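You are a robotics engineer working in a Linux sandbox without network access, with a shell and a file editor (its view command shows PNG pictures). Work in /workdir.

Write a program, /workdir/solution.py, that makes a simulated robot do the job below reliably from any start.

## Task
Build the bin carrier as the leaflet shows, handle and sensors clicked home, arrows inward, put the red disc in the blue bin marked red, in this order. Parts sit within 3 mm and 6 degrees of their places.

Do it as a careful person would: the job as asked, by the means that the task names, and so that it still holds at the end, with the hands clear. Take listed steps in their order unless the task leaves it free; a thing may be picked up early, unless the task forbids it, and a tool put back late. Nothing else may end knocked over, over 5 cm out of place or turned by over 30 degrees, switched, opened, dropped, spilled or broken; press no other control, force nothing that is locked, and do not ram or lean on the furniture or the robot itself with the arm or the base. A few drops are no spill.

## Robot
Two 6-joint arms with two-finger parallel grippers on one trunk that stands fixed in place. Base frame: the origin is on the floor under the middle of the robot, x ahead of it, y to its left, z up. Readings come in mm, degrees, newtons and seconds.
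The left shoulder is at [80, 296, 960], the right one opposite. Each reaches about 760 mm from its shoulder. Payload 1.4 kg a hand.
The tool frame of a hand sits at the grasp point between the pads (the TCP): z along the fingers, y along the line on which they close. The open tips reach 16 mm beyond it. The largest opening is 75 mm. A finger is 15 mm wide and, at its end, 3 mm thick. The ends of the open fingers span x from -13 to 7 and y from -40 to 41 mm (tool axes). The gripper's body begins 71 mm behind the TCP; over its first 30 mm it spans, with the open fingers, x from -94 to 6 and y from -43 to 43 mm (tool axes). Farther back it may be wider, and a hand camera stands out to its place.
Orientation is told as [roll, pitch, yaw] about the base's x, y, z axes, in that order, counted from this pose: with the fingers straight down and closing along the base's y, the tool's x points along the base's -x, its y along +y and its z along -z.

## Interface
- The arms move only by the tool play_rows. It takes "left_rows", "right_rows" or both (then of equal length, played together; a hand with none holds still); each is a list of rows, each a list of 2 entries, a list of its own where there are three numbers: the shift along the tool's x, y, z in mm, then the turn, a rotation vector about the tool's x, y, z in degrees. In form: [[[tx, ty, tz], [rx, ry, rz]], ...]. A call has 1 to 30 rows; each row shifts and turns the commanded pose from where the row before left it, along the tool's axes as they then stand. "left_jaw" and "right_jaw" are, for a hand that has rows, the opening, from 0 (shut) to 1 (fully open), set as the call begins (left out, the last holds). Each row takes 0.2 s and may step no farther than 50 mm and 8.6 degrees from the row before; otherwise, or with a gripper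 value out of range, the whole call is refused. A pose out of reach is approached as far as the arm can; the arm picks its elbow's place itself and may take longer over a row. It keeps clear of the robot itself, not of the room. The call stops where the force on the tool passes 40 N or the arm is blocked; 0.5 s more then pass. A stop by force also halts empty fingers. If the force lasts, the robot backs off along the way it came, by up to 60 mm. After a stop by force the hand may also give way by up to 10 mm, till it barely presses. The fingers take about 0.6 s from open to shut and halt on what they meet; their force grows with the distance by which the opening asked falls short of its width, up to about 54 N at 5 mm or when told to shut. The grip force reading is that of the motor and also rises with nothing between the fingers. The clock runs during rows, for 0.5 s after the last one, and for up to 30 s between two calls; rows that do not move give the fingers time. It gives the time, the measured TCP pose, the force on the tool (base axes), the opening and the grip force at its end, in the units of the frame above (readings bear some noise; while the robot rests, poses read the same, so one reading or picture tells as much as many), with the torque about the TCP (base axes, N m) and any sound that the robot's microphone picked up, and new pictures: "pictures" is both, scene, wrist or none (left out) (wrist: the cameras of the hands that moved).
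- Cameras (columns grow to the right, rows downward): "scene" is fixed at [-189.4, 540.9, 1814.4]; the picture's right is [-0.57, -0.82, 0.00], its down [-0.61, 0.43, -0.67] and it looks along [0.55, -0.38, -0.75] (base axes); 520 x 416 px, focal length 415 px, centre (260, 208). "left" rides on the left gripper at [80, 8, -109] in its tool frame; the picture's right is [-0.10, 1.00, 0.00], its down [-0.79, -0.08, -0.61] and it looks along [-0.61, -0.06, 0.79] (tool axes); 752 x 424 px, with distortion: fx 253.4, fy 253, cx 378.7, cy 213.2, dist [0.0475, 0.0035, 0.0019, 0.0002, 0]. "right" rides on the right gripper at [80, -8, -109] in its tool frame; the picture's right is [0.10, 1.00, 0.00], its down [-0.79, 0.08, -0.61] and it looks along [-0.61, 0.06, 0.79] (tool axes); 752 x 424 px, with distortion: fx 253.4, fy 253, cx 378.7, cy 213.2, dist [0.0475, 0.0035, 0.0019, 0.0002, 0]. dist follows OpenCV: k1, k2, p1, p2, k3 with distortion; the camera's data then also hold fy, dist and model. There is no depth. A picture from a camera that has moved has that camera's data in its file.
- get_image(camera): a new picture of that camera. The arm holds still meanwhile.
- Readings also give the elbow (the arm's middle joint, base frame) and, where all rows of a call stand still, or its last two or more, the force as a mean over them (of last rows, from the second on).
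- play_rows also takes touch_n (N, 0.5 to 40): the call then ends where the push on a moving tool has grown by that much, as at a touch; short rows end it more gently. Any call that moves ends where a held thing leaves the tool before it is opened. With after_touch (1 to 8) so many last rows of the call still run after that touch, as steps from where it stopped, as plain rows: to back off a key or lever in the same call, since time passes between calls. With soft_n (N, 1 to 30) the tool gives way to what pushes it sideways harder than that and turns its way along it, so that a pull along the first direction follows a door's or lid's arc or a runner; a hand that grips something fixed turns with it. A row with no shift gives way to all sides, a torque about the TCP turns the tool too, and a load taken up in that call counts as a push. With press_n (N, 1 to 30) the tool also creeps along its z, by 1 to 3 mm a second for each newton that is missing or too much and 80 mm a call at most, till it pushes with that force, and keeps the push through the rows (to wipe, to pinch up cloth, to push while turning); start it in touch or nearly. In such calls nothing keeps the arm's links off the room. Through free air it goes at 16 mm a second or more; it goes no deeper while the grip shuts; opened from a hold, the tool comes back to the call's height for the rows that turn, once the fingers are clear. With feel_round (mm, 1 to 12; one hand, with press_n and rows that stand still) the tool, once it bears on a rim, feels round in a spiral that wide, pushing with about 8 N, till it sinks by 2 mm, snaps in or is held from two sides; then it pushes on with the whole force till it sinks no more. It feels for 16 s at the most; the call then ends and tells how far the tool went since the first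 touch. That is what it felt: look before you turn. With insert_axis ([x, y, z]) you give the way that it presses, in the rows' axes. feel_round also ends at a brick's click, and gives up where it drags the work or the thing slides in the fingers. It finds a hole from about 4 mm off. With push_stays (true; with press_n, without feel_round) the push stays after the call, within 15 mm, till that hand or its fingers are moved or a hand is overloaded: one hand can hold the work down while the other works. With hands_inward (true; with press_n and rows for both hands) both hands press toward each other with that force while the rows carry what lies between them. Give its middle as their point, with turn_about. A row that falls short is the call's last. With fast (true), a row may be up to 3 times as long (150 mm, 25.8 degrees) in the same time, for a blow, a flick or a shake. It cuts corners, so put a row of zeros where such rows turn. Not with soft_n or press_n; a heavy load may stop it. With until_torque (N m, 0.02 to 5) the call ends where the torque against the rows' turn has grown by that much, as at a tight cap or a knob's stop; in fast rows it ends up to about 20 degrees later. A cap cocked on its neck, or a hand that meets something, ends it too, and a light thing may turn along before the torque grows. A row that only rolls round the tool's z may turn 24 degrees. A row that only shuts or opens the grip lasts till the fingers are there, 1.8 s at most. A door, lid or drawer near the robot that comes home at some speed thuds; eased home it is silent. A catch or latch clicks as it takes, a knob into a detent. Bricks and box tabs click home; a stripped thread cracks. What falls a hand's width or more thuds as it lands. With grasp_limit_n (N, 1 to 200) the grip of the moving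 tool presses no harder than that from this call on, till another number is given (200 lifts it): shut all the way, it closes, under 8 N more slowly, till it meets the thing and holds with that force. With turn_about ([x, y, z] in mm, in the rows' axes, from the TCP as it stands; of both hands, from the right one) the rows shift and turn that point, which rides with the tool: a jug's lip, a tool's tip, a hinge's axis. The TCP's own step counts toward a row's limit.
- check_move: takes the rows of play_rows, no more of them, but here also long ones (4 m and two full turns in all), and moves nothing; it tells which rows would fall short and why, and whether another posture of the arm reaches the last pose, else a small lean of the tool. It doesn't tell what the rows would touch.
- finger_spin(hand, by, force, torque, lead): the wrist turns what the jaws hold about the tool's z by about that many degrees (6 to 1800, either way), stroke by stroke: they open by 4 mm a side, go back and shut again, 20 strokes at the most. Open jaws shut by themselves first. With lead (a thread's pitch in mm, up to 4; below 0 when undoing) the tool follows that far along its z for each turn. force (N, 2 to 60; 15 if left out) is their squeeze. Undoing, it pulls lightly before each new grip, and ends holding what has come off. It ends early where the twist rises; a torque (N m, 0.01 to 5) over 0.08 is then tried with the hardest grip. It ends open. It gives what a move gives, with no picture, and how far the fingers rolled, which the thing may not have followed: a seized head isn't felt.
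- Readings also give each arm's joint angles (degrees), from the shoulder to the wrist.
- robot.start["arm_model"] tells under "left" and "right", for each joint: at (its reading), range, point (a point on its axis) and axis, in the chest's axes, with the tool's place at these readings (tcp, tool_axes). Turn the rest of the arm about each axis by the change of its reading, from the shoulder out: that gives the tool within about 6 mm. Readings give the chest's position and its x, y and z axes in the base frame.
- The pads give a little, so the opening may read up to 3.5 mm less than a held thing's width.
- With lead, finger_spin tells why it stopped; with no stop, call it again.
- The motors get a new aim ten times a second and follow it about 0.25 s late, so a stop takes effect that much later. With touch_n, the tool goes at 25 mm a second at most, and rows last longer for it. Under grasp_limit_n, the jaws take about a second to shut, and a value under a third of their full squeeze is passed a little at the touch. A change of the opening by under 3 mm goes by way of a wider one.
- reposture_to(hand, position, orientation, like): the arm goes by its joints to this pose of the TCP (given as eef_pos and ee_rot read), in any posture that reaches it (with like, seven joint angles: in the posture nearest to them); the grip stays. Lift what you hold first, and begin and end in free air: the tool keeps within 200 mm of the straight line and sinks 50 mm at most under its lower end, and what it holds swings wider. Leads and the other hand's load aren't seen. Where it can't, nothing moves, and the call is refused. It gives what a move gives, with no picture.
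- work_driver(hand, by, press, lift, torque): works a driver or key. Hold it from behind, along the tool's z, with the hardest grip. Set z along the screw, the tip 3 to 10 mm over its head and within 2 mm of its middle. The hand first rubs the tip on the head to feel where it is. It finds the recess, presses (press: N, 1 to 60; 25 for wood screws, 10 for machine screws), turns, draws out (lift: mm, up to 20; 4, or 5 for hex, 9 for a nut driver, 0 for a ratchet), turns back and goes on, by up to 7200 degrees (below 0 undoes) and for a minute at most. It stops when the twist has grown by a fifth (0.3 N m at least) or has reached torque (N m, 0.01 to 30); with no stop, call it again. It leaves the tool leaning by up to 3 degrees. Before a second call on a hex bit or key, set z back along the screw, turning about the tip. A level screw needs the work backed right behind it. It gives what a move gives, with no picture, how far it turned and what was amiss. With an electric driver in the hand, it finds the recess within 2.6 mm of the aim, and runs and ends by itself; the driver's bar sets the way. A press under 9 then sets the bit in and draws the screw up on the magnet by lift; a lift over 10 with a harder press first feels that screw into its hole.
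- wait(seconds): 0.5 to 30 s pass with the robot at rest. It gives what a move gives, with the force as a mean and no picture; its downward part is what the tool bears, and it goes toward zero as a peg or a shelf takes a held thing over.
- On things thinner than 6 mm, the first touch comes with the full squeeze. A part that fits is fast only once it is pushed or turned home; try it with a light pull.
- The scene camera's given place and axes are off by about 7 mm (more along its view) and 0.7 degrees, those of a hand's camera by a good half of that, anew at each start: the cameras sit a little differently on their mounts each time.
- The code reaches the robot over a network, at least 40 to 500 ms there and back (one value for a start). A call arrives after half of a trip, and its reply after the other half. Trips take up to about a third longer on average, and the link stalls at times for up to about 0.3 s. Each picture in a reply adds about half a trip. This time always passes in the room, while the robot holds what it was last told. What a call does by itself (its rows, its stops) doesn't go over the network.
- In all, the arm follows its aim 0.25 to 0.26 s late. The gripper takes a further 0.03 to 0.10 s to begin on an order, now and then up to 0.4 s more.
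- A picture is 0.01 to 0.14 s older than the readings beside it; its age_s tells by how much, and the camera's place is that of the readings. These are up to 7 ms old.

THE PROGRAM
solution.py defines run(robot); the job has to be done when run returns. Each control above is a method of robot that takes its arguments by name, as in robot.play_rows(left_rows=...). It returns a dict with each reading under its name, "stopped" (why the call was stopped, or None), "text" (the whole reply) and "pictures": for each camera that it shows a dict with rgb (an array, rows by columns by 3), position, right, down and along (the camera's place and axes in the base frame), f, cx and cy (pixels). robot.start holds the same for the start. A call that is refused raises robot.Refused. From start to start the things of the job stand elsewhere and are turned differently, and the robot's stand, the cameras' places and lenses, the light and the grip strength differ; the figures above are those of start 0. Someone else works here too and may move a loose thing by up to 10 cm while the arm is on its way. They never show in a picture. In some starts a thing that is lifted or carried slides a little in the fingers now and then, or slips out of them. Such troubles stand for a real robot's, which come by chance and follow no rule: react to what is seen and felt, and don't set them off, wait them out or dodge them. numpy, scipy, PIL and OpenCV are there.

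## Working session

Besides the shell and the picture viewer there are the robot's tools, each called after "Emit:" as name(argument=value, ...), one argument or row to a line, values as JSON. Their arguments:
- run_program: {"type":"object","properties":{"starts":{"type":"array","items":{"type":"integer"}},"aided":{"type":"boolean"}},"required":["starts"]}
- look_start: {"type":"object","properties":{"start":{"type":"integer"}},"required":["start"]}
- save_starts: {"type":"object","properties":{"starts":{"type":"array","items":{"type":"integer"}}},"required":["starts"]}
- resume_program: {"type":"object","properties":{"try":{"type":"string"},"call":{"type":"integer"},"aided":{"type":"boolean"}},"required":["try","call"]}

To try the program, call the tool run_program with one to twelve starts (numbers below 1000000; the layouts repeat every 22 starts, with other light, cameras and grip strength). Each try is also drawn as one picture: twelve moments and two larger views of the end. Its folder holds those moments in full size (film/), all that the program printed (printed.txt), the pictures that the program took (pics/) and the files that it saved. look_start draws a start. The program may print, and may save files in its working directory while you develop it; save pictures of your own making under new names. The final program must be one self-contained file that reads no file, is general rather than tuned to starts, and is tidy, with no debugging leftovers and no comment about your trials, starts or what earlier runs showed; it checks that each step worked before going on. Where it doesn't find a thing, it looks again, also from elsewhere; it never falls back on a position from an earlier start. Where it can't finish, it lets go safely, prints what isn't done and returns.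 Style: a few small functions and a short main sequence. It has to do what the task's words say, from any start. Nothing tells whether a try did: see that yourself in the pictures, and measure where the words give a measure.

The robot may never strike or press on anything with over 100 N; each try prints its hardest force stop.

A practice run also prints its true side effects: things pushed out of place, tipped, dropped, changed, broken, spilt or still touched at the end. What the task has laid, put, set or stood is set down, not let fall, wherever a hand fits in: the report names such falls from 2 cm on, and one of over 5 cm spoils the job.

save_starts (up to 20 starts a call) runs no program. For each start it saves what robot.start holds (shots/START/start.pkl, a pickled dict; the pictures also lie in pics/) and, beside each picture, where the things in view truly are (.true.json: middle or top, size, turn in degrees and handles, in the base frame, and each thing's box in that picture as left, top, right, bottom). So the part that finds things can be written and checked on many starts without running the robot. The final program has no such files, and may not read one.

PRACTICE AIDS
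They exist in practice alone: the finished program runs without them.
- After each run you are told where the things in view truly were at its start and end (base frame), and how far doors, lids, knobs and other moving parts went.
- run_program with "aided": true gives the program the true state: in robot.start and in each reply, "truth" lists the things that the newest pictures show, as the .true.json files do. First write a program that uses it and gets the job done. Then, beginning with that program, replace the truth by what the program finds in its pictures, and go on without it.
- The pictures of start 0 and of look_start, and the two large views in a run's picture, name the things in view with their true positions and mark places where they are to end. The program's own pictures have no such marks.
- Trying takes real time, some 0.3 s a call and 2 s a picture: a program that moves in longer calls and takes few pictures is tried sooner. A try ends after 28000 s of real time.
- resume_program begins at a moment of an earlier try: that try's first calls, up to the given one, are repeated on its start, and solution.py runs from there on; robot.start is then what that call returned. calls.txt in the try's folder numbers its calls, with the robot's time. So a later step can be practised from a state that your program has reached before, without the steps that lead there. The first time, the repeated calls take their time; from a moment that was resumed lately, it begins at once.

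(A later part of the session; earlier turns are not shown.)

```bash
cd /workdir && ls -la . src dev && wc -l src/* && cat dev/mk.sh && cat src/10_base* src/20_shape* src/30_models* src/35_parts*
```

```text
.:
total 104
drwxr-xr-x  9 agent agent  4096 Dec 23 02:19 .
drwxr-xr-x 22 root  root   4096 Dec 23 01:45 ..
drwxr-xr-x  2 agent agent  4096 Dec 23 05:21 __pycache__
drwxr-xr-x  5 agent agent  4096 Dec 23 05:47 dev
drwxr-xr-x  2 agent agent  4096 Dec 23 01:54 pics
drwxr-xr-x 47 agent agent  4096 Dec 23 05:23 runs
drwxr-xr-x 21 agent agent  4096 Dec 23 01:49 shots
-rw-r--r--  1 agent agent   665 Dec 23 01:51 show.py
-rw-r--r--  1 agent agent 63616 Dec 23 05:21 solution.py
drwxr-xr-x  2 agent agent  4096 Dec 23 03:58 src
drwxr-xr-x  3 agent agent  4096 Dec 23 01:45 start0

dev:
total 324
drwxr-xr-x 5 agent agent  4096 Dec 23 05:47 .
drwxr-xr-x 9 agent agent  4096 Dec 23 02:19 ..
-rwxr-xr-x 1 agent agent   243 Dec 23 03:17 L.sh
-rwxr-xr-x 1 agent agent   748 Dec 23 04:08 S.sh
-rw-r--r-- 1 agent agent  3842 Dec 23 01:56 ba0.py
-rw-r--r-- 1 agent agent   765 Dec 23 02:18 binP.pkl
-rw-r--r-- 1 agent agent  3185 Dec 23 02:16 binV.pkl
-rw-r--r-- 1 agent agent 31377 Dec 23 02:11 cal.pkl
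-rw-r--r-- 1 agent agent 43371 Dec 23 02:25 cal2.pkl
-rw-r--r-- 1 agent agent   449 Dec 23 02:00 crop.py
-rw-r--r-- 1 agent agent  1002 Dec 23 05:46 drop.py
-rw-r--r-- 1 agent agent   355 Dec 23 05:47 e.py
-rw-r--r-- 1 agent agent   778 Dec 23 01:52 e1.py
-rw-r--r-- 1 agent agent  1264 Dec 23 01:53 e2.py
-rw-r--r-- 1 agent agent  1250 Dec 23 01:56 e3.py
-rw-r--r-- 1 agent agent  1294 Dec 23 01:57 e4.py
-rw-r--r-- 1 agent agent  2221 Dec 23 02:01 e5.py
-rw-r--r-- 1 agent agent   666 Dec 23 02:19 e6.py
-rw-r--r-- 1 agent agent  2662 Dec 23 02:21 e7.py
-rw-r--r-- 1 agent agent  1136 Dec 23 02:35 e8.py
-rw-r--r-- 1 agent agent  1822 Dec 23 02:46 e9.py
-rw-r--r-- 1 agent agent   195 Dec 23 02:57 ed.py
-rw-r--r-- 1 agent agent  3076 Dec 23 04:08 fake.py
-rw-r--r-- 1 agent agent  1191 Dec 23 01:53 kin.py
-rw-r--r-- 1 agent agent  2175 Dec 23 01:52 lib0.py
-rw-r--r-- 1 agent agent  5600 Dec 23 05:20 log.py
-rwxr-xr-x 1 agent agent   158 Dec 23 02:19 mk.sh
-rw-r--r-- 1 agent agent   357 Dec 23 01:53 mont.py
-rw-r--r-- 1 agent agent  1221 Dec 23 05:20 moves.py
-rw-r--r-- 1 agent agent   877 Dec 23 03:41 slides.py
drwxr-xr-x 2 agent agent  4096 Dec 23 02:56 src_v1
drwxr-xr-x 2 agent agent  4096 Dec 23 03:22 src_v2
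drwxr-xr-x 2 agent agent  4096 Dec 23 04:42 src_v3
-rw-r--r-- 1 agent agent 19489 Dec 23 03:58 state.py
-rwxr-xr-x 1 agent agent   247 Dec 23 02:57 state.sh
-rw-r--r-- 1 agent agent   551 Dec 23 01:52 t0.py
-rw-r--r-- 1 agent agent  1230 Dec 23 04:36 t1.py
-rw-r--r-- 1 agent agent   718 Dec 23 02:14 t10.py
-rw-r--r-- 1 agent agent  1832 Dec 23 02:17 t11.py
-rw-r--r-- 1 agent agent  1840 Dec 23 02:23 t12.py
-rw-r--r-- 1 agent agent  1308 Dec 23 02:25 t13.py
-rw-r--r-- 1 agent agent  1514 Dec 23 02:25 t14.py
-rw-r--r-- 1 agent agent   979 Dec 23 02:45 t15.py
-rw-r--r-- 1 agent agent  2291 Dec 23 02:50 t16.py
-rw-r--r-- 1 agent agent  1390 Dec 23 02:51 t17.py
-rw-r--r-- 1 agent agent   913 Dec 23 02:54 t18.py
-rw-r--r-- 1 agent agent   709 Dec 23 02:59 t19.py
-rw-r--r-- 1 agent agent  1193 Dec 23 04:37 t2.py
-rw-r--r-- 1 agent agent   542 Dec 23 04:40 t3.py
-rw-r--r-- 1 agent agent   911 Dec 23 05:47 t4.py
-rw-r--r-- 1 agent agent  2397 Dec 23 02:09 t5.py
-rw-r--r-- 1 agent agent  1157 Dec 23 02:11 t6.py
-rw-r--r-- 1 agent agent   312 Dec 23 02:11 t7.py
-rw-r--r-- 1 agent agent  2701 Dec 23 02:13 t8.py
-rw-r--r-- 1 agent agent  3020 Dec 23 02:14 t9.py
-rw-r--r-- 1 agent agent   948 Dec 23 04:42 tools.py
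-rw-r--r-- 1 agent agent   649 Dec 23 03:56 tr.py
-rw-r--r-- 1 agent agent   901 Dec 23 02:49 v.py
-rw-r--r-- 1 agent agent   755 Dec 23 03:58 x.py

src:
total 84
drwxr-xr-x 2 agent agent  4096 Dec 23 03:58 .
drwxr-xr-x 9 agent agent  4096 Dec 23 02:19 ..
-rw-r--r-- 1 agent agent  2355 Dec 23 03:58 10_base.py
-rw-r--r-- 1 agent agent  4673 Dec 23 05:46 20_shape.py
-rw-r--r-- 1 agent agent  3715 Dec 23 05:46 30_models.py
-rw-r--r-- 1 agent agent  3827 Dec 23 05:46 35_parts.py
-rw-r--r-- 1 agent agent  7732 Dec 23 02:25 40_vision.py
-rw-r--r-- 1 agent agent  2356 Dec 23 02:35 45_search.py
-rw-r--r-- 1 agent agent  2165 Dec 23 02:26 50_kin.py
-rw-r--r-- 1 agent agent  5905 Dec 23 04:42 60_arm.py
-rw-r--r-- 1 agent agent  4854 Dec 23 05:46 70_bench.py
-rw-r--r-- 1 agent agent  6433 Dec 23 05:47 72_find.py
-rw-r--r-- 1 agent agent 13564 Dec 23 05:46 80_work.py
   80 src/10_base.py
  111 src/20_shape.py
   74 src/30_models.py
   69 src/35_parts.py
  138 src/40_vision.py
   43 src/45_search.py
   39 src/50_kin.py
  126 src/60_arm.py
  101 src/70_bench.py
  131 src/72_find.py
  322 src/80_work.py
 1234 total
#!/bin/bash
# usage: mk.sh [dev files...]  -> solution.py = src/* + dev files
cd /workdir; cat src/*.py "$@" > solution.py; python3 -m py_compile solution.py
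"""Builds the bin carrier of the leaflet and lays the red disc in the red bin.

Every part is found by fitting its edges in the hand cameras' pictures, and is
steered onto its place by comparing it with the plate in the same picture.
Units: mm, degrees, newtons. Poses are 4 x 4 matrices in the base frame.
"""
import collections
import contextlib
import copy
import functools
import itertools

import cv2
import numpy as np
from scipy.optimize import least_squares
from scipy.spatial import ConvexHull
from scipy.spatial.transform import Rotation

inv, norm = np.linalg.inv, np.linalg.norm


class Trouble(Exception):
    """A step did not work."""


# ---------------------------------------------------------------- poses

def frame(x=0, y=0, z=0, roll=0, pitch=0, yaw=0):
    pose = np.eye(4)
    pose[:3, :3] = Rotation.from_euler("xyz", [roll, pitch, yaw], degrees=True).as_matrix()
    pose[:3, 3] = x, y, z
    return pose


def tool(x, y, z, lean=0, yaw=0, roll=0):
    """A hand's pose: fingers down, leaning away from the camera by `lean`."""
    return frame(x, y, z, roll, -lean, yaw) @ np.diag([-1.0, 1, -1, 1])


def nudged(pose, shift=(0, 0, 0), turn=(0, 0, 0)):
    """The pose shifted, and turned about its own origin, in base axes."""
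    out = pose.copy()
    out[:3, :3] = Rotation.from_rotvec(turn, degrees=True).as_matrix() @ pose[:3, :3]
    out[:3, 3] += shift
    return out


def raised(pose, height):
    return nudged(pose, (0, 0, height))


def gap(start, end):
    """The shift and the turn that nudge one pose into another."""
    turn = Rotation.from_matrix(end[:3, :3] @ start[:3, :3].T).as_rotvec(degrees=True)
    return end[:3, 3] - start[:3, 3], turn


def line(start, end, step):
    """Poses along the straight way to `end`, at most `step` mm and a fifth as many degrees apart."""
    shift, turn = gap(start, end)
    count = int(max(norm(shift), 5 * norm(turn)) / step) + 1
    return [nudged(start, shift * k / count, turn * k / count) for k in range(1, count + 1)]


def apply(pose, points):
    return np.asarray(points, float) @ pose[:3, :3].T + pose[:3, 3]


def yaw_of(pose):
    return np.degrees(np.arctan2(pose[1, 0], pose[0, 0]))


def tilt_of(pose):
    return np.degrees(np.arccos(np.clip(pose[2, 2], -1, 1)))


def unit(vectors):
    return vectors / (norm(vectors, axis=-1, keepdims=True) + 1e-9)


# ---------------------------------------------------------------- shapes

FIXED = (1e-3,) * 6
GREY = np.ones(3) / 3
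COLOURS = {"red": (1, -.5, -.5), "green": (-1, 1, 0), "blue": (-.5, -.5, 1), "yellow": (.5, .5, -1),
           "white": GREY, "black": -GREY, "steel": (0, 0, 0)}


class Solid:
    """A convex piece of one colour, with sample points along its edges."""

    def __init__(self, corners, colour, step=3.0, hides=True, creases=False, on="steel"):
        self.corners = corners = np.array(corners, float)
        self.style, hull = (colour, step, hides, creases, on), ConvexHull(corners)
        self.planes = np.unique(hull.equations.round(5), axis=0) if hides else np.zeros((0, 4))
        self.contrast = np.subtract(COLOURS[colour], COLOURS[on])
        rows = []
        for face, neighbours in enumerate(hull.neighbors if step else []):
            for k, other in enumerate(neighbours):
                one, two = hull.equations[[face, other], :3]
                a, b = corners[np.delete(hull.simplices[face], k)]
                if face < other and one @ two < 0.9999 and norm(b - a) > 0.5:
                    count = int(np.ceil(norm(b - a) / step))
                    rows += [np.r_[a + (b - a) * (i + .5) / count, unit(b - a), one, two, self.contrast,
                                   creases and one @ two < 0.3] for i in range(count)]
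        self.samples = np.array(rows).reshape(-1, 16)

    def at(self, pose):
        return Solid(apply(pose, self.corners), *self.style)


class Body:
    """A shape at a pose; `doubt` is how far off the pose may be (x, y, z, and turns about them)."""

    def __init__(self, name, solids):
        self.name, self.pose, self.doubt, self.support, self.seen = name, None, FIXED, 0.0, 0
        self.shape(solids)

    def shape(self, solids):
        self.solids = solids
        self.samples = np.vstack([solid.samples for solid in solids])
        self.corners = np.vstack([solid.corners for solid in solids])
        points = np.vstack([np.r_[solid.corners, solid.samples[:, :3]] for solid in solids
                            if np.ptp(solid.corners[:, 2]) > 0.1])
        self.points = points[np.unique(points // 6, axis=0, return_index=True)[1]]
        self.middle = (self.corners.min(0) + self.corners.max(0)) / 2
        self.radius = norm(self.corners - self.middle, axis=1).max()

    def at(self, pose, doubt=FIXED):
        twin = copy.copy(self)
        twin.pose, twin.doubt = pose, doubt
        return twin

    def centre(self):
        return apply(self.pose, self.middle)

    def is_sure(self):
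        """Whether the last fit found enough of the edges."""
        return self.seen > 25 and self.support > 0.57 - self.seen / 2500

    def score(self):
        return self.seen * self.support

    def bottom(self):
        return apply(self.pose, self.corners)[:, 2].min()

    def distance(self, points):
        """How near some points come, told up to 30 mm; inside the body it is below 0."""
        points = apply(inv(self.pose), points)
        points = points[(np.abs(points - self.middle) < np.ptp(self.corners, axis=0) / 2 + 30).all(1)]
        hulls = [solid.planes for solid in self.solids if len(solid.planes) and len(points)]
        return min([30.0] + [(points @ planes[:, :3].T + planes[:, 3]).max(1).min() for planes in hulls])


def clearance(movers, obstacles):
    """The least distance between two groups of bodies, told up to 30 mm."""
    least = 30.0
    for one, other in itertools.product(movers, obstacles):
        if norm(one.centre() - other.centre()) < one.radius + other.radius + least:
            least = min(least, *(a.distance(apply(b.pose, b.points)) for a, b in [(one, other), (other, one)]))
    return least


def prism(outline, low, high):
    return [(x, y, z) for x, y in outline for z in (low, high)]


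def box(xs, ys, zs):
    return list(itertools.product(xs, ys, zs))


def circle(x, y, radius, count=12):
    angles = np.arange(count) * 2 * np.pi / count
    return np.c_[x + radius * np.cos(angles), y + radius * np.sin(angles)]


def rounded(half_x, half_y, radius, y=0):
    """The outline of a rectangle with round corners."""
    return [(sx * (half_x - radius + radius * np.cos(a)), y + sy * (half_y - radius + radius * np.sin(a)))
            for sx in (-1, 1) for sy in (-1, 1) for a in np.radians([0, 45, 90])]


def mark(outline, z, colour, on="steel", step=2.0):
    """A flat mark on a level face."""
    return Solid(prism(outline, z, z + 0.05), colour, step, hides=False, on=on)


def stripe(x, y, half_x=8, half_y=30):
    return np.array(list(itertools.product((x - half_x, x + half_x), (y - half_y, y + half_y))))


BENCH, TRAY, DECK = 850.0, 856.0, 862.0
BAYS = {"red": 124.0, "white": 0.0, "green": -124.0}
GUIDE_X, GUIDE_YS, SENSOR_X, HANDLE_X, SLOT_X = 10.6, (-186.0, -62.0, 62.0, 186.0), -66.4, -90.4, 88.6


def plate_shape():
    solids = [Solid(box((-101, 101), (-199, 199), (-9, 0)), "steel", 8, hides=False, creases=True)]
    solids += [Solid(box((73.3, 77.5), (-170, 170), (0, 6)), "steel", 0)]
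    solids += [mark(stripe(18.6, y), 0, colour) for colour, y in BAYS.items()]
    solids += [Solid(box((83, 94), (side * 157.3, side * 177.8), (0, 39)), "black") for side in (-1, 1)]
    pins = [(GUIDE_X + dx, y, 3, 10.5) for y in GUIDE_YS for dx in (-35, 35)]
    pins += [(SENSOR_X, y + dy, 2, 5.7) for y in BAYS.values() for dy in (-9, 9)]
    pins += [(HANDLE_X, y, 3, 8) for y in (-45, 45)]
    return solids + [Solid(prism(circle(x, y, r), 0, h), "black", 2, hides=False) for x, y, r, h in pins]


@functools.lru_cache
def hand_body(width):
    sections = [(16, -8, -0.4, -0.2, 2.3), (0, -25, 1, 0.4, 4.5), (-20, -48, 2, 2.2, 10.2),
                (-42, -85, 4, 7.5, 20.1), (-72, -94, 4, 8, 26)]
    rings = [[(6, near, z), (6, back, z), (x, far, z), (x, back, z)] for z, x, near, far, back in sections]
    camera, palm = box((60, 118), (-30, 30), (-150, -95)), box((-94, 7), (-44, 44), (-130, -63))
    solids = [Solid(camera, "black", 0), Solid(palm, "black", 0)]
    for side, k in itertools.product((-1, 1), range(4)):
        corners = [(x, side * (y + 0.512 * width), z) for x, y, z in rings[k] + rings[k + 1]]
        solids.append(Solid(corners, "black", 2 if k < 3 else 0))
    return Body("hand", solids)


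def guide_shape():
    outline = rounded(55, 11, 4.5)
    holes = [mark(circle(x, 0, 3.3), 20, "black", step=1.8) for x in (-35, 35)]
    return [Solid(prism(outline, 0, 20), "steel", 6), mark(outline, 20, "white", step=3)] + holes


def toppled_guide_shape():
    bar, _, *holes = guide_shape()
    flanks = frame(0, 10, 11, roll=90), frame(0, -10, 11, roll=-90)
    top = mark(stripe(0, 0, 53, 10), 22, "white", step=3)
    return [bar.at(flanks[0]), top] + [hole.at(flank) for hole in holes for flank in flanks]


def sensor_shape():
    arrow = mark([(6, 0), (-4.8, 5.4), (-4.8, -5.4)], 18, "black", "yellow")
    return [Solid(prism(rounded(7, 15, 2), 0.7, 18), "yellow", 2, creases=True), arrow]


def handle_shape():
    bar = [(x, y, z + 33.7) for x, z in rounded(7.8, 6.3, 2) for y in (-53, 53)]
    return [Solid(bar, "black")] + [Solid(prism(rounded(7.8, 8.8, 2, y), 1, 28), "black") for y in (-45, 45)]


def disc_shape():
    return [Solid(prism(circle(0, 0, 19.6, 32), 0, 5.5), "red")]


def bin_shape(colour):
    profile = [(59, 2), (59, 68), (-50, 68), (-63, 41), (-63, 3)]
    pieces = [box((57, 59), (-45, 45), (2, 78)), box((57, 66.5), (-52.4, 52.4), (72, 78)),
              box((-44, 57.7), (-49.2, 49.2), (0, 1.2)), box((-66.4, -60), (-43.8, 43.8), (3.5, 41)),
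              box((-60, -28), (-43, 43), (1, 2.5)) + box([-60], (-43, 43), [20])]
    for side in (-1, 1):
        pieces += [[(x, side * y, z) for x, z in profile for y in (42.5, 44.8)],
                   box((-48.5, 66.5), (side * 44, side * 52.4), (68.5, 77.4)),
                   box((-49, -46), (side * 44, side * 53), [74]) + box((-66, -63), (side * 43, side * 48), [41])]
    labels = [(prism(stripe(31.8, 0, 6.3), 1.25, 1.3), colour), (box((56.45, 56.5), (-30, 30), (43.3, 58.6)), colour),
              (box((-66.55, -66.5), (-31, 31), (12.6, 28.4)), "white")]
    return [Solid(piece, "blue", 4) for piece in pieces] + [Solid(*label, 3, False, on="blue") for label in labels]


def shield_shape():
    return [Solid([(x, y, z + 50) for y, z in rounded(170, 50, 3) for x in (-1.5, 1.5)], "steel", 4)]




# ---------------------------------------------------------------- the parts and their places

Grip = collections.namedtuple("Grip", "pose width")
Sign = collections.namedtuple("Sign", "colour height patches")


def grips(x, y, z, width, leans, yaws=(0,)):
    return [Grip(frame(yaw=yaw) @ tool(x, y, z, lean), width) for yaw in yaws for lean in leans]


class Part(Body):
    """A thing of the job."""

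    sign = None      # the flat patches by which it is spotted from above
    level = TRAY     # the height of what it stands on at first
    twins = (0,)     # the turns about its upright that leave it the same
    grips = ()       # the hand's poses on it, the best first
    opening = 16     # how much wider than the part the fingers open
    hover = 32       # how far above their grip the fingers are clear of it
    weight = 0
    entry = 0        # how far above its seat it meets its pins, slots or guides
    play = 0.9       # how far off it may land there and still go in
    snaps = False    # whether it has to click home
    slack = 2.2      # how far from its seat it may end
    loose = False    # whether it can still shift on its seat

    def __init__(self, name, solids, **traits):
        super().__init__(name, solids)
        vars(self).update(traits)
        self.base = self.corners[self.corners[:, 2] < 3]

    def offsets(self, pose):
        """How far the corners of the underside are from where they would be at a pose."""
        return apply(self.pose, self.base) - apply(pose, self.base)

    def astray(self, pose):
        """The largest of these offsets sideways."""
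        return norm(self.offsets(pose)[:, :2], axis=1).max()


PLATE = Part("plate", plate_shape(), level=DECK,
             sign=Sign("green", 0, [(stripe(18.6, BAYS["green"]), 1), (stripe(18.6, BAYS["red"]), -1)]))
GUIDE = Part("guide", guide_shape(), twins=(0, 180), entry=12, grips=grips(-7, 0, 21, 22, (15, 25, 5, 33)),
             sign=Sign("white", 20, [(stripe(0, 0, 55, 11), 1), (circle(35, 0, 3.5), -2), (circle(-35, 0, 3.5), -2)]))
TOPPLED_GUIDE = Part("guide", toppled_guide_shape(), twins=(0, 180), entry=12, sign=GUIDE.sign,
                     grips=grips(-5, 0, 27, 20, (10, 20, 30)))
SHIELD = Part("shield", shield_shape(), twins=(0, 180), opening=30, hover=72, weight=2.7, entry=40, play=1.2, slack=2.8,
              loose=True, grips=grips(70, 0, 62, 3, [-15], [-90]))
SENSOR = Part("sensor", sensor_shape(), entry=6, play=0.5, snaps=True,
              grips=grips(-5, 0, 21, 30, (10, 20, 28), (0, 180)) + grips(-5, 0, 21, 14, (10, 25), (90, -90)),
              sign=Sign("yellow", 12, [(stripe(0, 0, 10, 16), 1)]))
HANDLE = Part("handle", handle_shape(), twins=(0, 180), entry=9, play=0.6, snaps=True,
              grips=grips(-8, 0, 39, 16, (20, 10, 30), [90]), sign=Sign("black", 34, [(stripe(0, 0, 10, 54), 1)]))
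BINS = {colour: Part(colour + " bin", bin_shape(colour), hover=40, weight=1, entry=20, loose=True,
                     grips=grips(-10, 47.5, 70, 10, (20, 30, 10)) + grips(-10, -47.5, 70, 10, (20, 30, 10)),
                     sign=Sign(colour, 51, [(stripe(56, 0), 1)])) for colour in BAYS}
DISC = Part("disc", disc_shape(), level=888, twins=range(0, 360, 45), hover=50, slack=40, loose=True,
            grips=grips(-3.6, 0, 16, 39, [10]), sign=Sign("red", 4, [(circle(0, 0, 20), 1)]))
DISC_POST = Body("post", [Solid(prism(circle(0, 0, 14, 24), -32, 0), "steel")])

BIN_STEPS = [(BINS[colour], frame(GUIDE_X, BAYS[colour])) for colour in ("green", "white", "red")]
STEPS = [*((GUIDE, frame(GUIDE_X, y)) for y in GUIDE_YS[::-1]),
         (SHIELD, frame(SLOT_X, yaw=180)),
         *((SENSOR, frame(SENSOR_X, y)) for y in BAYS.values()),
         (HANDLE, frame(HANDLE_X)),
         *BIN_STEPS,
         (DISC, frame(GUIDE_X, BAYS["red"] + 4.5, 14, pitch=-17, yaw=90))]
```

```bash
cd /workdir && cat src/72_find* src/80_work*
```

```text
# ---------------------------------------------------------------- finding things

VIEWPOINTS = [(0, 0, 0), (10, -80, 0), (10, 80, 0), (-50, 0, 0), (-20, -130, 25), (-20, 130, -25), (60, 0, 0),
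              (-100, 0, 0)]


def sight_plate(arm):
    """Looks at the plate from several poses; yields each reading, and the true pose over the plate."""
    for x, y, z, lean, yaw in [(420, 150, 975, 10, 0), (400, 40, 960, 12, 0), (400, 110, 950, 8, -35)]:
        arm.move(tool(x, -arm.sign * y, z, lean, -arm.sign * yaw))
        view = arm.view()
        trials = [PLATE.at(pose, (10, 10, 10, 4, 4, 4))
                  for pose in candidates(view, PLATE.sign, frame(495, -10, DECK), 140, range(-20, 21, 2), 4)]
        for trial, reach in itertools.product(trials, (24, 12)):
            fit([view], [trial], reach=reach)
        plate = max(trials, key=Body.score, default=PLATE)
        if plate.is_sure():
            yield arm, arm.read, inv(plate.pose) @ view.pose
    arm.move(tool(270, -200 * arm.sign, 1000, 10))


def calibrate(bench):
    """Finds the plate, and from it how far each arm truly is from its readings."""
    def misfit(values):
        plate, errors = frame(*values[:2], DECK, yaw=values[2]), dict(zip(bench.arms, values[3:].reshape(2, 9)))
        gaps = [np.concatenate(gap(arm.corrected(read, errors[arm]), plate @ hand)) / (1, 1, 1, .2, .2, .2)
                for arm, read, hand in sights]
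        return np.concatenate(gaps + [error / (.5, .5, .5, 3, 3, 3, 8, 8, 8) for error in errors.values()])

    for needed in (5, 4, 2):
        sights = []
        for arm in bench.arms:
            bench.park(bench.other(arm))
            sights += sight_plate(arm)
        result = least_squares(misfit, np.r_[500, np.zeros(20)])
        if len(sights) >= needed and len({sight[0] for sight in sights}) == 2 and result.cost < 600 / needed:
            bench.right.errors, bench.left.errors = result.x[3:].reshape(2, 9)
            bench.plate = PLATE.at(frame(*result.x[:2], DECK, yaw=result.x[2]), RESTING)
            bench.parts.append(bench.plate)
            return
    raise Trouble("the plate was not found")


def dropped(view, body, level):
    """The body moved along the line of sight till it rests on a level."""
    ray = body.centre() - view.eye()[:3, 3]
    return body.at(nudged(body.pose, ray * (level - body.bottom()) / ray[2]), body.doubt)


def spot(bench, view, kind, around, doubt):
    """The things of a kind that a picture shows near a point and that aren't known yet, the clearest first."""
    trials, known = [], list(bench.parts)
    turns = range(-90, 90, 6) if kind.radius < 70 else range(-42, 43, 3)
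    shapes = [GUIDE, TOPPLED_GUIDE] if kind.name == GUIDE.name and doubt is ASKEW else [kind]
    levels = {kind.level, TRAY} if doubt is LEVEL else {kind.level, BENCH, TRAY, DECK}
    room = min(np.ptp(kind.corners, axis=0).min() / 2 - 4.5, 6)
    for pose in candidates(view, kind.sign, frame(*around, kind.level), 240, turns, 8):
        for shape, turn, level in itertools.product(shapes, {0, 180} - {*kind.twins[1:]}, levels):
            trials.append(dropped(view, shape.at(pose @ frame(yaw=turn), doubt), level))
    for trial, reach in itertools.product(trials, (18, 8)):
        fit([view], [trial], bench.parts, reach)
    for trial in sorted(filter(Body.is_sure, trials), key=Body.score, reverse=True):
        centre = trial.centre()
        if centre[0] < 620 and all(norm(centre - one.centre()) > 10 and one.distance([centre]) > room for one in known):
            known.append(trial)
    return known[len(bench.parts):]


def survey(bench, kinds, around, doubt=LEVEL, first=0):
    """Finds a thing for each of the listed kinds, looking at a place from several sides if need be."""
    (x, y), missing = around, list(kinds)
    arm = bench.right if y < 0 else bench.left
    bench.park(bench.other(arm))
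    for dx, dy, yaw in np.roll(VIEWPOINTS, -first, axis=0):
        bench.travel(arm, arm.reaching(tool(x + dx, y + dy, 985 + kinds[0].middle[2], 12, yaw)))
        view = bench.look(arm)
        for kind in dict.fromkeys(missing):
            for part in spot(bench, view, kind, around, doubt)[:missing.count(kind)]:
                if doubt is LEVEL:
                    part = kind.at(frame(*part.pose[:2, 3], kind.level, yaw=yaw_of(part.pose)), RESTING)
                bench.parts.append(part)
                missing.remove(kind)
        if not missing:
            return
    raise Trouble("not found: " + ", ".join(kind.name for kind in missing))


def find_shield(bench):
    """The shield stands in its holders behind the bins, or else in the plate's slots."""
    bins = [part for kind in BINS.values() for part in bench.all(kind)]
    x, y, _ = np.median([part.centre() for part in bins], axis=0)
    for dx, dy, yaw in VIEWPOINTS[:4]:
        bench.travel(bench.left, tool(x + dx, y + dy, 1030, 20, yaw))
        view = bench.look(bench.left)
        poses = [part.pose @ frame(117, aside) for part in bins for aside in (-137, 0, 137)]
        trials = [SHIELD.at(pose, (4, 6, .3, .1, .1, 1)) for pose in poses + [bench.plate.pose @ dict(STEPS)[SHIELD]]]
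        for trial, reach in itertools.product(trials, (8, 4)):
            fit([view], [trial], bench.parts, reach)
        shield = max(trials, key=Body.score)
        if shield.support > 0.4:
            bench.parts.append(shield.at(shield.pose, RESTING))
            return
    raise Trouble("not found: shield")


def find_again(bench, part, attempt=0):
    """Looks for a part that has been moved, or has fallen, near where it last was."""
    around = np.clip(part.centre()[:2], (330, -600), (480, 600))
    bench.parts.remove(part)
    try:
        if part.sign:
            survey(bench, [part], around, LEVEL if part is bench.plate else ASKEW, attempt)
        else:
            find_shield(bench)
        vars(part).update(vars(bench.parts.pop()))
    finally:
        bench.parts.append(part)


def take_stock(bench):
    """Raises the hands, and finds the plate and all parts."""
    for arm in bench.arms:
        arm.move(tool(arm.pose[0, 3] - 25, arm.pose[1, 3], 1000, 8))
        arm.jaw(0)
    calibrate(bench)
    survey(bench, [GUIDE] * 4 + [SENSOR] * 3 + [DISC, HANDLE], (410, -470))
    bench.parts.append(DISC_POST.at(bench.all(DISC)[0].pose, RESTING))
    survey(bench, [BINS[colour] for colour in ("red", "green", "white")], (420, 430))
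    find_shield(bench)


# ---------------------------------------------------------------- choosing grips

Move = collections.namedtuple("Move", "ease arm part grip source place")


def ease(bench, arm, part, grip, pose, turns):
    """How well a hand gets at a part at a pose (below 0: not at all), and that pose turned to suit the hand."""
    best = -np.inf, pose
    for twin in sorted((pose @ frame(yaw=turn) for turn in turns), key=lambda twin: -twin[0, 0]):
        hand = twin @ grip.pose
        score = min(arm.margin(hand), arm.margin(raised(hand, 30)), 12) / 4
        if score > best[0]:
            score = min(score, clearance([hand_body(grip.width + 12).at(hand)], bench.resting(but=part)))
            best = max(best, (score, twin), key=lambda option: option[0])
    return best


def best_move(bench, part, source, place):
    """The easiest way to take a part from a pose to another in one grip."""
    moves = []
    for arm, grip in itertools.product(bench.arms, part.grips):
        (there, start), (here, end) = (ease(bench, arm, part, grip, pose, part.twins) for pose in (source, place))
        moves.append(Move(min(there, here), arm, part, grip, start, end))
    return max(moves, key=lambda move: move.ease)


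def free_spots(bench, part):
    """Poses on the plate at which a part can lie for a while."""
    spots = (bench.plate.pose @ frame(GUIDE_X, y, yaw=yaw) for yaw in (0, 45, -45, 90, -90) for y in (0, -124, 124))
    return (spot for spot in spots if clearance([part.at(spot)], bench.resting(but=part)) > 5)


def plan(bench, kind, seat):
    """The next move toward a seat: straight there, or else to a free spot of the plate for a new grip."""
    parts = bench.all(kind)
    part = parts[0]
    if kind is SHIELD:
        return Move(0, bench.left, part, part.grips[0], part.pose, seat)
    on_plate = abs(part.centre()[1] - bench.plate.centre()[1]) < 210
    best = max((best_move(bench, one, one.pose, seat) for one in parts[:1 if on_plate else None]),
               key=lambda move: move.ease)
    for spot in free_spots(bench, part):
        if best.ease < 1:
            first, second = best_move(bench, part, part.pose, spot), best_move(bench, part, spot, seat)
            best = max(best, first._replace(ease=min(first.ease, second.ease) - 1), key=lambda move: move.ease)
    if best.ease < -3:
        raise Trouble("no way to get at the " + kind.name)
    return best


# ---------------------------------------------------------------- taking and letting go

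def pinch(bench, arm, part, grip):
    """Looks at a part from just above, and closes the fingers on it."""
    arm.jaw(grip.width + part.opening)
    bench.travel(arm, arm.reaching(raised(part.pose @ grip.pose, part.hover)))
    bench.look(arm)
    if part.sign and part.doubt is RESTING and not part.is_sure():
        raise Trouble(f"the {part.name} is not where it was")
    arm.settle(arm.reaching(raised(part.pose @ grip.pose, part.hover - 10)), 2.5)
    arm.settle(arm.reaching(part.pose @ grip.pose))
    arm.jaw(0)
    if abs(arm.width - grip.width) > 3 or arm.is_empty():
        raise Trouble(f"the fingers missed the {part.name}")


def pick(bench, arm, part, grip):
    """Grips a part, lifts it and looks how it sits in the fingers."""
    pinch(bench, arm, part, grip)
    bench.look(arm)
    arm.hold(part, inv(part.pose) @ arm.pose)
    arm.taken = arm.pose
    if part.name == SHIELD.name:
        lift_shield(bench, arm)
    else:
        arm.move(raised(arm.pose, 25), 15)
        bench.look(arm)


def release(arm):
    """Eases off, opens the fingers and draws them clear."""
    hover, arm.held = (arm.held or Part).hover, None
    arm.move(arm.pose)
    arm.jaw(min(arm.width + 12, 75))
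    arm.move(arm.reaching(arm.pose @ frame(z=-1.1 * hover)), 15)


def free_hands(bench):
    """Sets whatever is held down where it was taken from, and lets go."""
    for arm in bench.arms:
        if arm.held and not arm.is_empty():
            bench.travel(arm, arm.reaching(raised(arm.taken, 50)))
            arm.move(arm.taken, 8)
        if arm.held or arm.pose[2, 3] < DECK + 100:
            release(arm)


# ---------------------------------------------------------------- seating parts

PROBES = [(0, 0), (0, 0), (0, 1), (0, -1), (1, 0), (-1, 0), (1, 2), (-1, -2), (-1, 2), (1, -2), (2, 0), (-2, 0)]


def dab(arm, goal, sunk=-np.inf):
    """Sets the held part down lightly, again and again, till it lands right on a pose or sinks below it."""
    part, aim = arm.held, raised(goal, -5)
    for count, gain in enumerate((.7, .6, .5, .4, .4, .4, .4, 0)):
        arm.play([arm.aim_for(raised(aim, 9) @ arm.grip), arm.aim_for(aim @ arm.grip, (0, 0, -1))], 4)
        misses = part.offsets(goal)
        if misses[:, 2].max() < sunk or part.astray(goal) < part.play * (1 + count / 6):
            break
        aim = nudged(aim, -gain * misses.mean(0) * (1, 1, 0), gain * gap(part.pose, goal)[1])
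    return aim


def engage(arm, goal):
    """Lands the held part on its pins or guides at a pose, and presses; tells whether it went in."""
    part, aim = arm.held, dab(arm, goal, -3)
    for force in (15, 25) if part.snaps else [3]:
        arm.move(aim @ arm.grip, 8, (0, 0, -force))
        if "snap" in arm.heard:
            return True
    return not part.snaps and part.offsets(goal)[:, 2].max() < -3.5


def lower(bench, arm, seat):
    """Lets the engaged part down on its seat; tells whether it got there."""
    part = arm.held
    if part.entry > 15:
        arm.settle(raised(seat, part.entry - 12) @ arm.grip)
        bench.look(arm)
        if part.astray(seat) > 5:
            return False
    aim = dab(arm, seat)
    if part.offsets(seat)[:, 2].max() > 2:
        arm.move(aim @ arm.grip, 8, (0, 0, -6))
    return part.offsets(seat)[:, 2].mean() < 3 and part.astray(seat) < 4.5


def insert(bench, arm, seat, look):
    """Brings the held part home on its seat, trying a little to each side if it doesn't go in."""
    part, arm.heard = arm.held, ""
    bench.travel(arm, arm.reaching(raised(seat, part.entry + 30), arm.grip))
    look(arm)
    for shift in (0.5 + 0.8 * part.play) * np.array(PROBES):
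        arm.settle(raised(seat, part.entry + 8) @ arm.grip, 3, 2)
        look(arm)
        if part.snaps and part.offsets(seat)[:, 2].max() < 2:
            return
        if engage(arm, nudged(seat, (*shift, part.entry))) and (part.snaps or lower(bench, arm, seat)):
            return
    raise Trouble(f"the {part.name} does not go in")


def lay(bench, arm, place):
    """Sets the held part down where nothing has to fit."""
    bench.travel(arm, raised(place, arm.held.hover) @ arm.grip)
    bench.look(arm)
    for height, within in [(arm.held.hover / 2, 2.5), (0, 1.8)]:
        arm.settle(raised(place, height) @ arm.grip, within)


def tip_over(bench, arm, grip):
    """Stands the held guide on its edge and lets go, so that it turns by a quarter."""
    poses = (spot @ frame(z=8, roll=roll) for spot in free_spots(bench, arm.held) for roll in (60, -60))
    _, place = max((ease(bench, arm, arm.held, grip, pose, [0]) for pose in poses), key=lambda option: option[0])
    lay(bench, arm, place)
    release(arm)


# ---------------------------------------------------------------- the shield

def squared(grip):
    """A grip on the shield as the pads force it: flat between them."""
    lean = np.degrees(np.arctan2(-grip[1, 2], -grip[2, 2]))
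    return tool(0, grip[1, 3], grip[2, 3], lean, -90)


def lift_shield(bench, arm):
    """Draws the shield straight up out of its holders, first easing their tray within reach."""
    stand = arm.held.pose
    arm.hold(arm.held, squared(arm.grip))
    ways = (way for way in range(35) if arm.margin(nudged(stand, (-way, 0, 14), (0, -1.5, 0)) @ arm.grip) > 0)
    way = next(ways, 35)
    for kind in BINS.values():
        for part in bench.all(kind):
            part.pose = nudged(part.pose, (-way, 0, 0))
    for height, tries in [(0, 6), (0, 2), (8, 2), (16, 2), (24, 2), (32, 2), (45, 2), (100, 2)]:
        arm.settle(arm.reaching(nudged(stand, (-way, 0, height)), arm.grip), 3, tries)
        bench.look(arm)
    if stand[0, 0] > 0:
        bench.travel(arm, arm.reaching(frame(430, 330, 965), arm.grip))


def watch_shield(bench, arm):
    """The holding hand sees the shield edge on, so the other hand looks how it sits in the fingers."""
    shield, watcher, trials = arm.held, bench.other(arm), []
    watcher.jaw(0)
    bench.travel(watcher, bench.plate.pose @ tool(-20, -120, 170, 45, 25))
    bench.look(arm)
    view = bench.look(watcher)
    for turn, drop in SLIDES:
        for aside in (0, -8, 8, -16, 16):
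            pose = nudged(arm.pose @ frame(pitch=turn / 2) @ inv(arm.grip), (0, aside, -drop))
            trials.append(shield.at(pose, (2, 6, 6, 3, .5, .3)))
            fit([view], trials[-1:], bench.resting() + arm.bodies(arm.pose)[:1])
        best = max(trials, key=Body.score)
        if best.support > 0.7:
            break
    if best.support > 0.4:
        arm.hold(shield, squared(inv(best.pose) @ arm.pose))


# ---------------------------------------------------------------- the plate

def slide_plate(bench, holds, goal):
    """Slides the plate to a pose with both hands; `holds` are their poses on it."""
    plate, force = bench.plate, 6.0
    for _ in range(40):
        spots = np.array([[hold[:2, 3], arm.pose[:2, 3]] for arm, hold in holds.items()])
        (own, true), middle = spots[1] - spots[0], spots.mean(0)
        yaw = np.degrees(np.arctan2(*true[::-1]) - np.arctan2(*own[::-1]))
        before, plate.pose = plate.pose, frame(*middle[1], DECK, yaw=yaw) @ frame(*-middle[0])
        ways = {arm: gap(plate.pose @ hold, goal @ hold)[0] for arm, hold in holds.items()}
        longest = max(map(norm, ways.values()))
        if longest < 6:
            return
        force = np.clip(force + 0.12 * (10 - norm(gap(before, plate.pose)[0])), 3, 18)
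        ahead = line(plate.pose, goal, 20)[0]
        play_together({arm: arm.aim_for(ahead @ hold, force * ways[arm] / longest) for arm, hold in holds.items()})


def draw_plate(bench):
    """Draws the plate near by two of its pins, so that both arms reach all over it.

    From then on, all else is measured against it.
    """
    holds = {arm: tool(GUIDE_X - 39, -186 * arm.sign, 20, 18) for arm in bench.arms}
    for attempt in range(4):
        try:
            for arm, hold in holds.items():
                pinch(bench, arm, bench.plate, Grip(hold, 6))
            slide_plate(bench, holds, frame(388, np.clip(bench.plate.pose[1, 3], -20, -8), DECK))
            for arm in bench.arms:
                release(arm)
                bench.look(arm)
            if bench.plate.is_sure() and bench.plate.pose[0, 3] < 408:
                bench.plate.doubt = FIXED
                return
        except Trouble as trouble:
            print("Trying again:", trouble)
        free_hands(bench)
        find_again(bench, bench.plate, attempt)
    raise Trouble("the plate could not be drawn near")


# ---------------------------------------------------------------- the job

def carry(bench, move, seat):
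    """Takes a part to its seat, or to a spot on the way there, and lets go."""
    _, arm, part, grip, part.pose, place = move
    bench.park(bench.other(arm))
    pick(bench, arm, part, grip)
    if part.name == GUIDE.name and arm.width < 20.7:
        tip_over(bench, arm, grip)
        raise Trouble("the guide lay on its side")
    if part.entry and np.allclose(place[:3, 3], seat[:3, 3], atol=1):
        insert(bench, arm, place, bench.look if part.sign else functools.partial(watch_shield, bench))
    else:
        lay(bench, arm, place)
    release(arm)
    part.pose, part.doubt = place, RESTING


def is_home(bench, part, seat):
    """Looks whether a part sits on a seat."""
    if norm(gap(part.pose, seat)[0]) > 50:
        return False
    arm = min(bench.arms, key=lambda arm: norm(gap(arm.pose, seat)[0]))
    bench.park(bench.other(arm))
    bench.travel(arm, arm.reaching(tool(bench.plate.pose[0, 3] - 50, seat[1, 3], DECK + 115, 10)))
    bench.look(arm)
    if not part.is_sure():
        find_again(bench, part)
    gaps = (gap(part.pose, seat @ frame(yaw=turn)) for turn in part.twins)
    return any(norm(shift) < part.slack and norm(turn) < 2 * part.slack for shift, turn in gaps)


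def install(bench, kind, seat):
    """Carries a part of a kind to a seat till it is seen to sit there."""
    part, lost = bench.all(kind)[0], False
    for attempt in range(10):
        try:
            if lost:
                free_hands(bench)
                find_again(bench, part, attempt - 1)
            if is_home(bench, part, seat):
                return part.loose or bench.mount(part)
            move = plan(bench, kind, seat)
            part, lost = move.part, False
            carry(bench, move, seat)
        except Trouble as trouble:
            print("Trying again:", trouble)
            lost = True
    raise Trouble(f"the {kind.name} could not be put in its place")


def run(robot):
    bench, steps = Bench(robot), STEPS
    try:
        take_stock(bench)
        draw_plate(bench)
        for kind, seat in STEPS + BIN_STEPS:
            install(bench, kind, bench.plate.pose @ seat)
            steps = steps[1:]
    except (Trouble, robot.Refused) as trouble:
        print(f"Stopped: {trouble}. Not done:", ", ".join(kind.name for kind, _ in steps) or "the bins' last check")
    with contextlib.suppress(Trouble, robot.Refused):
        free_hands(bench)
        for arm in bench.arms:
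            bench.park(arm)
```

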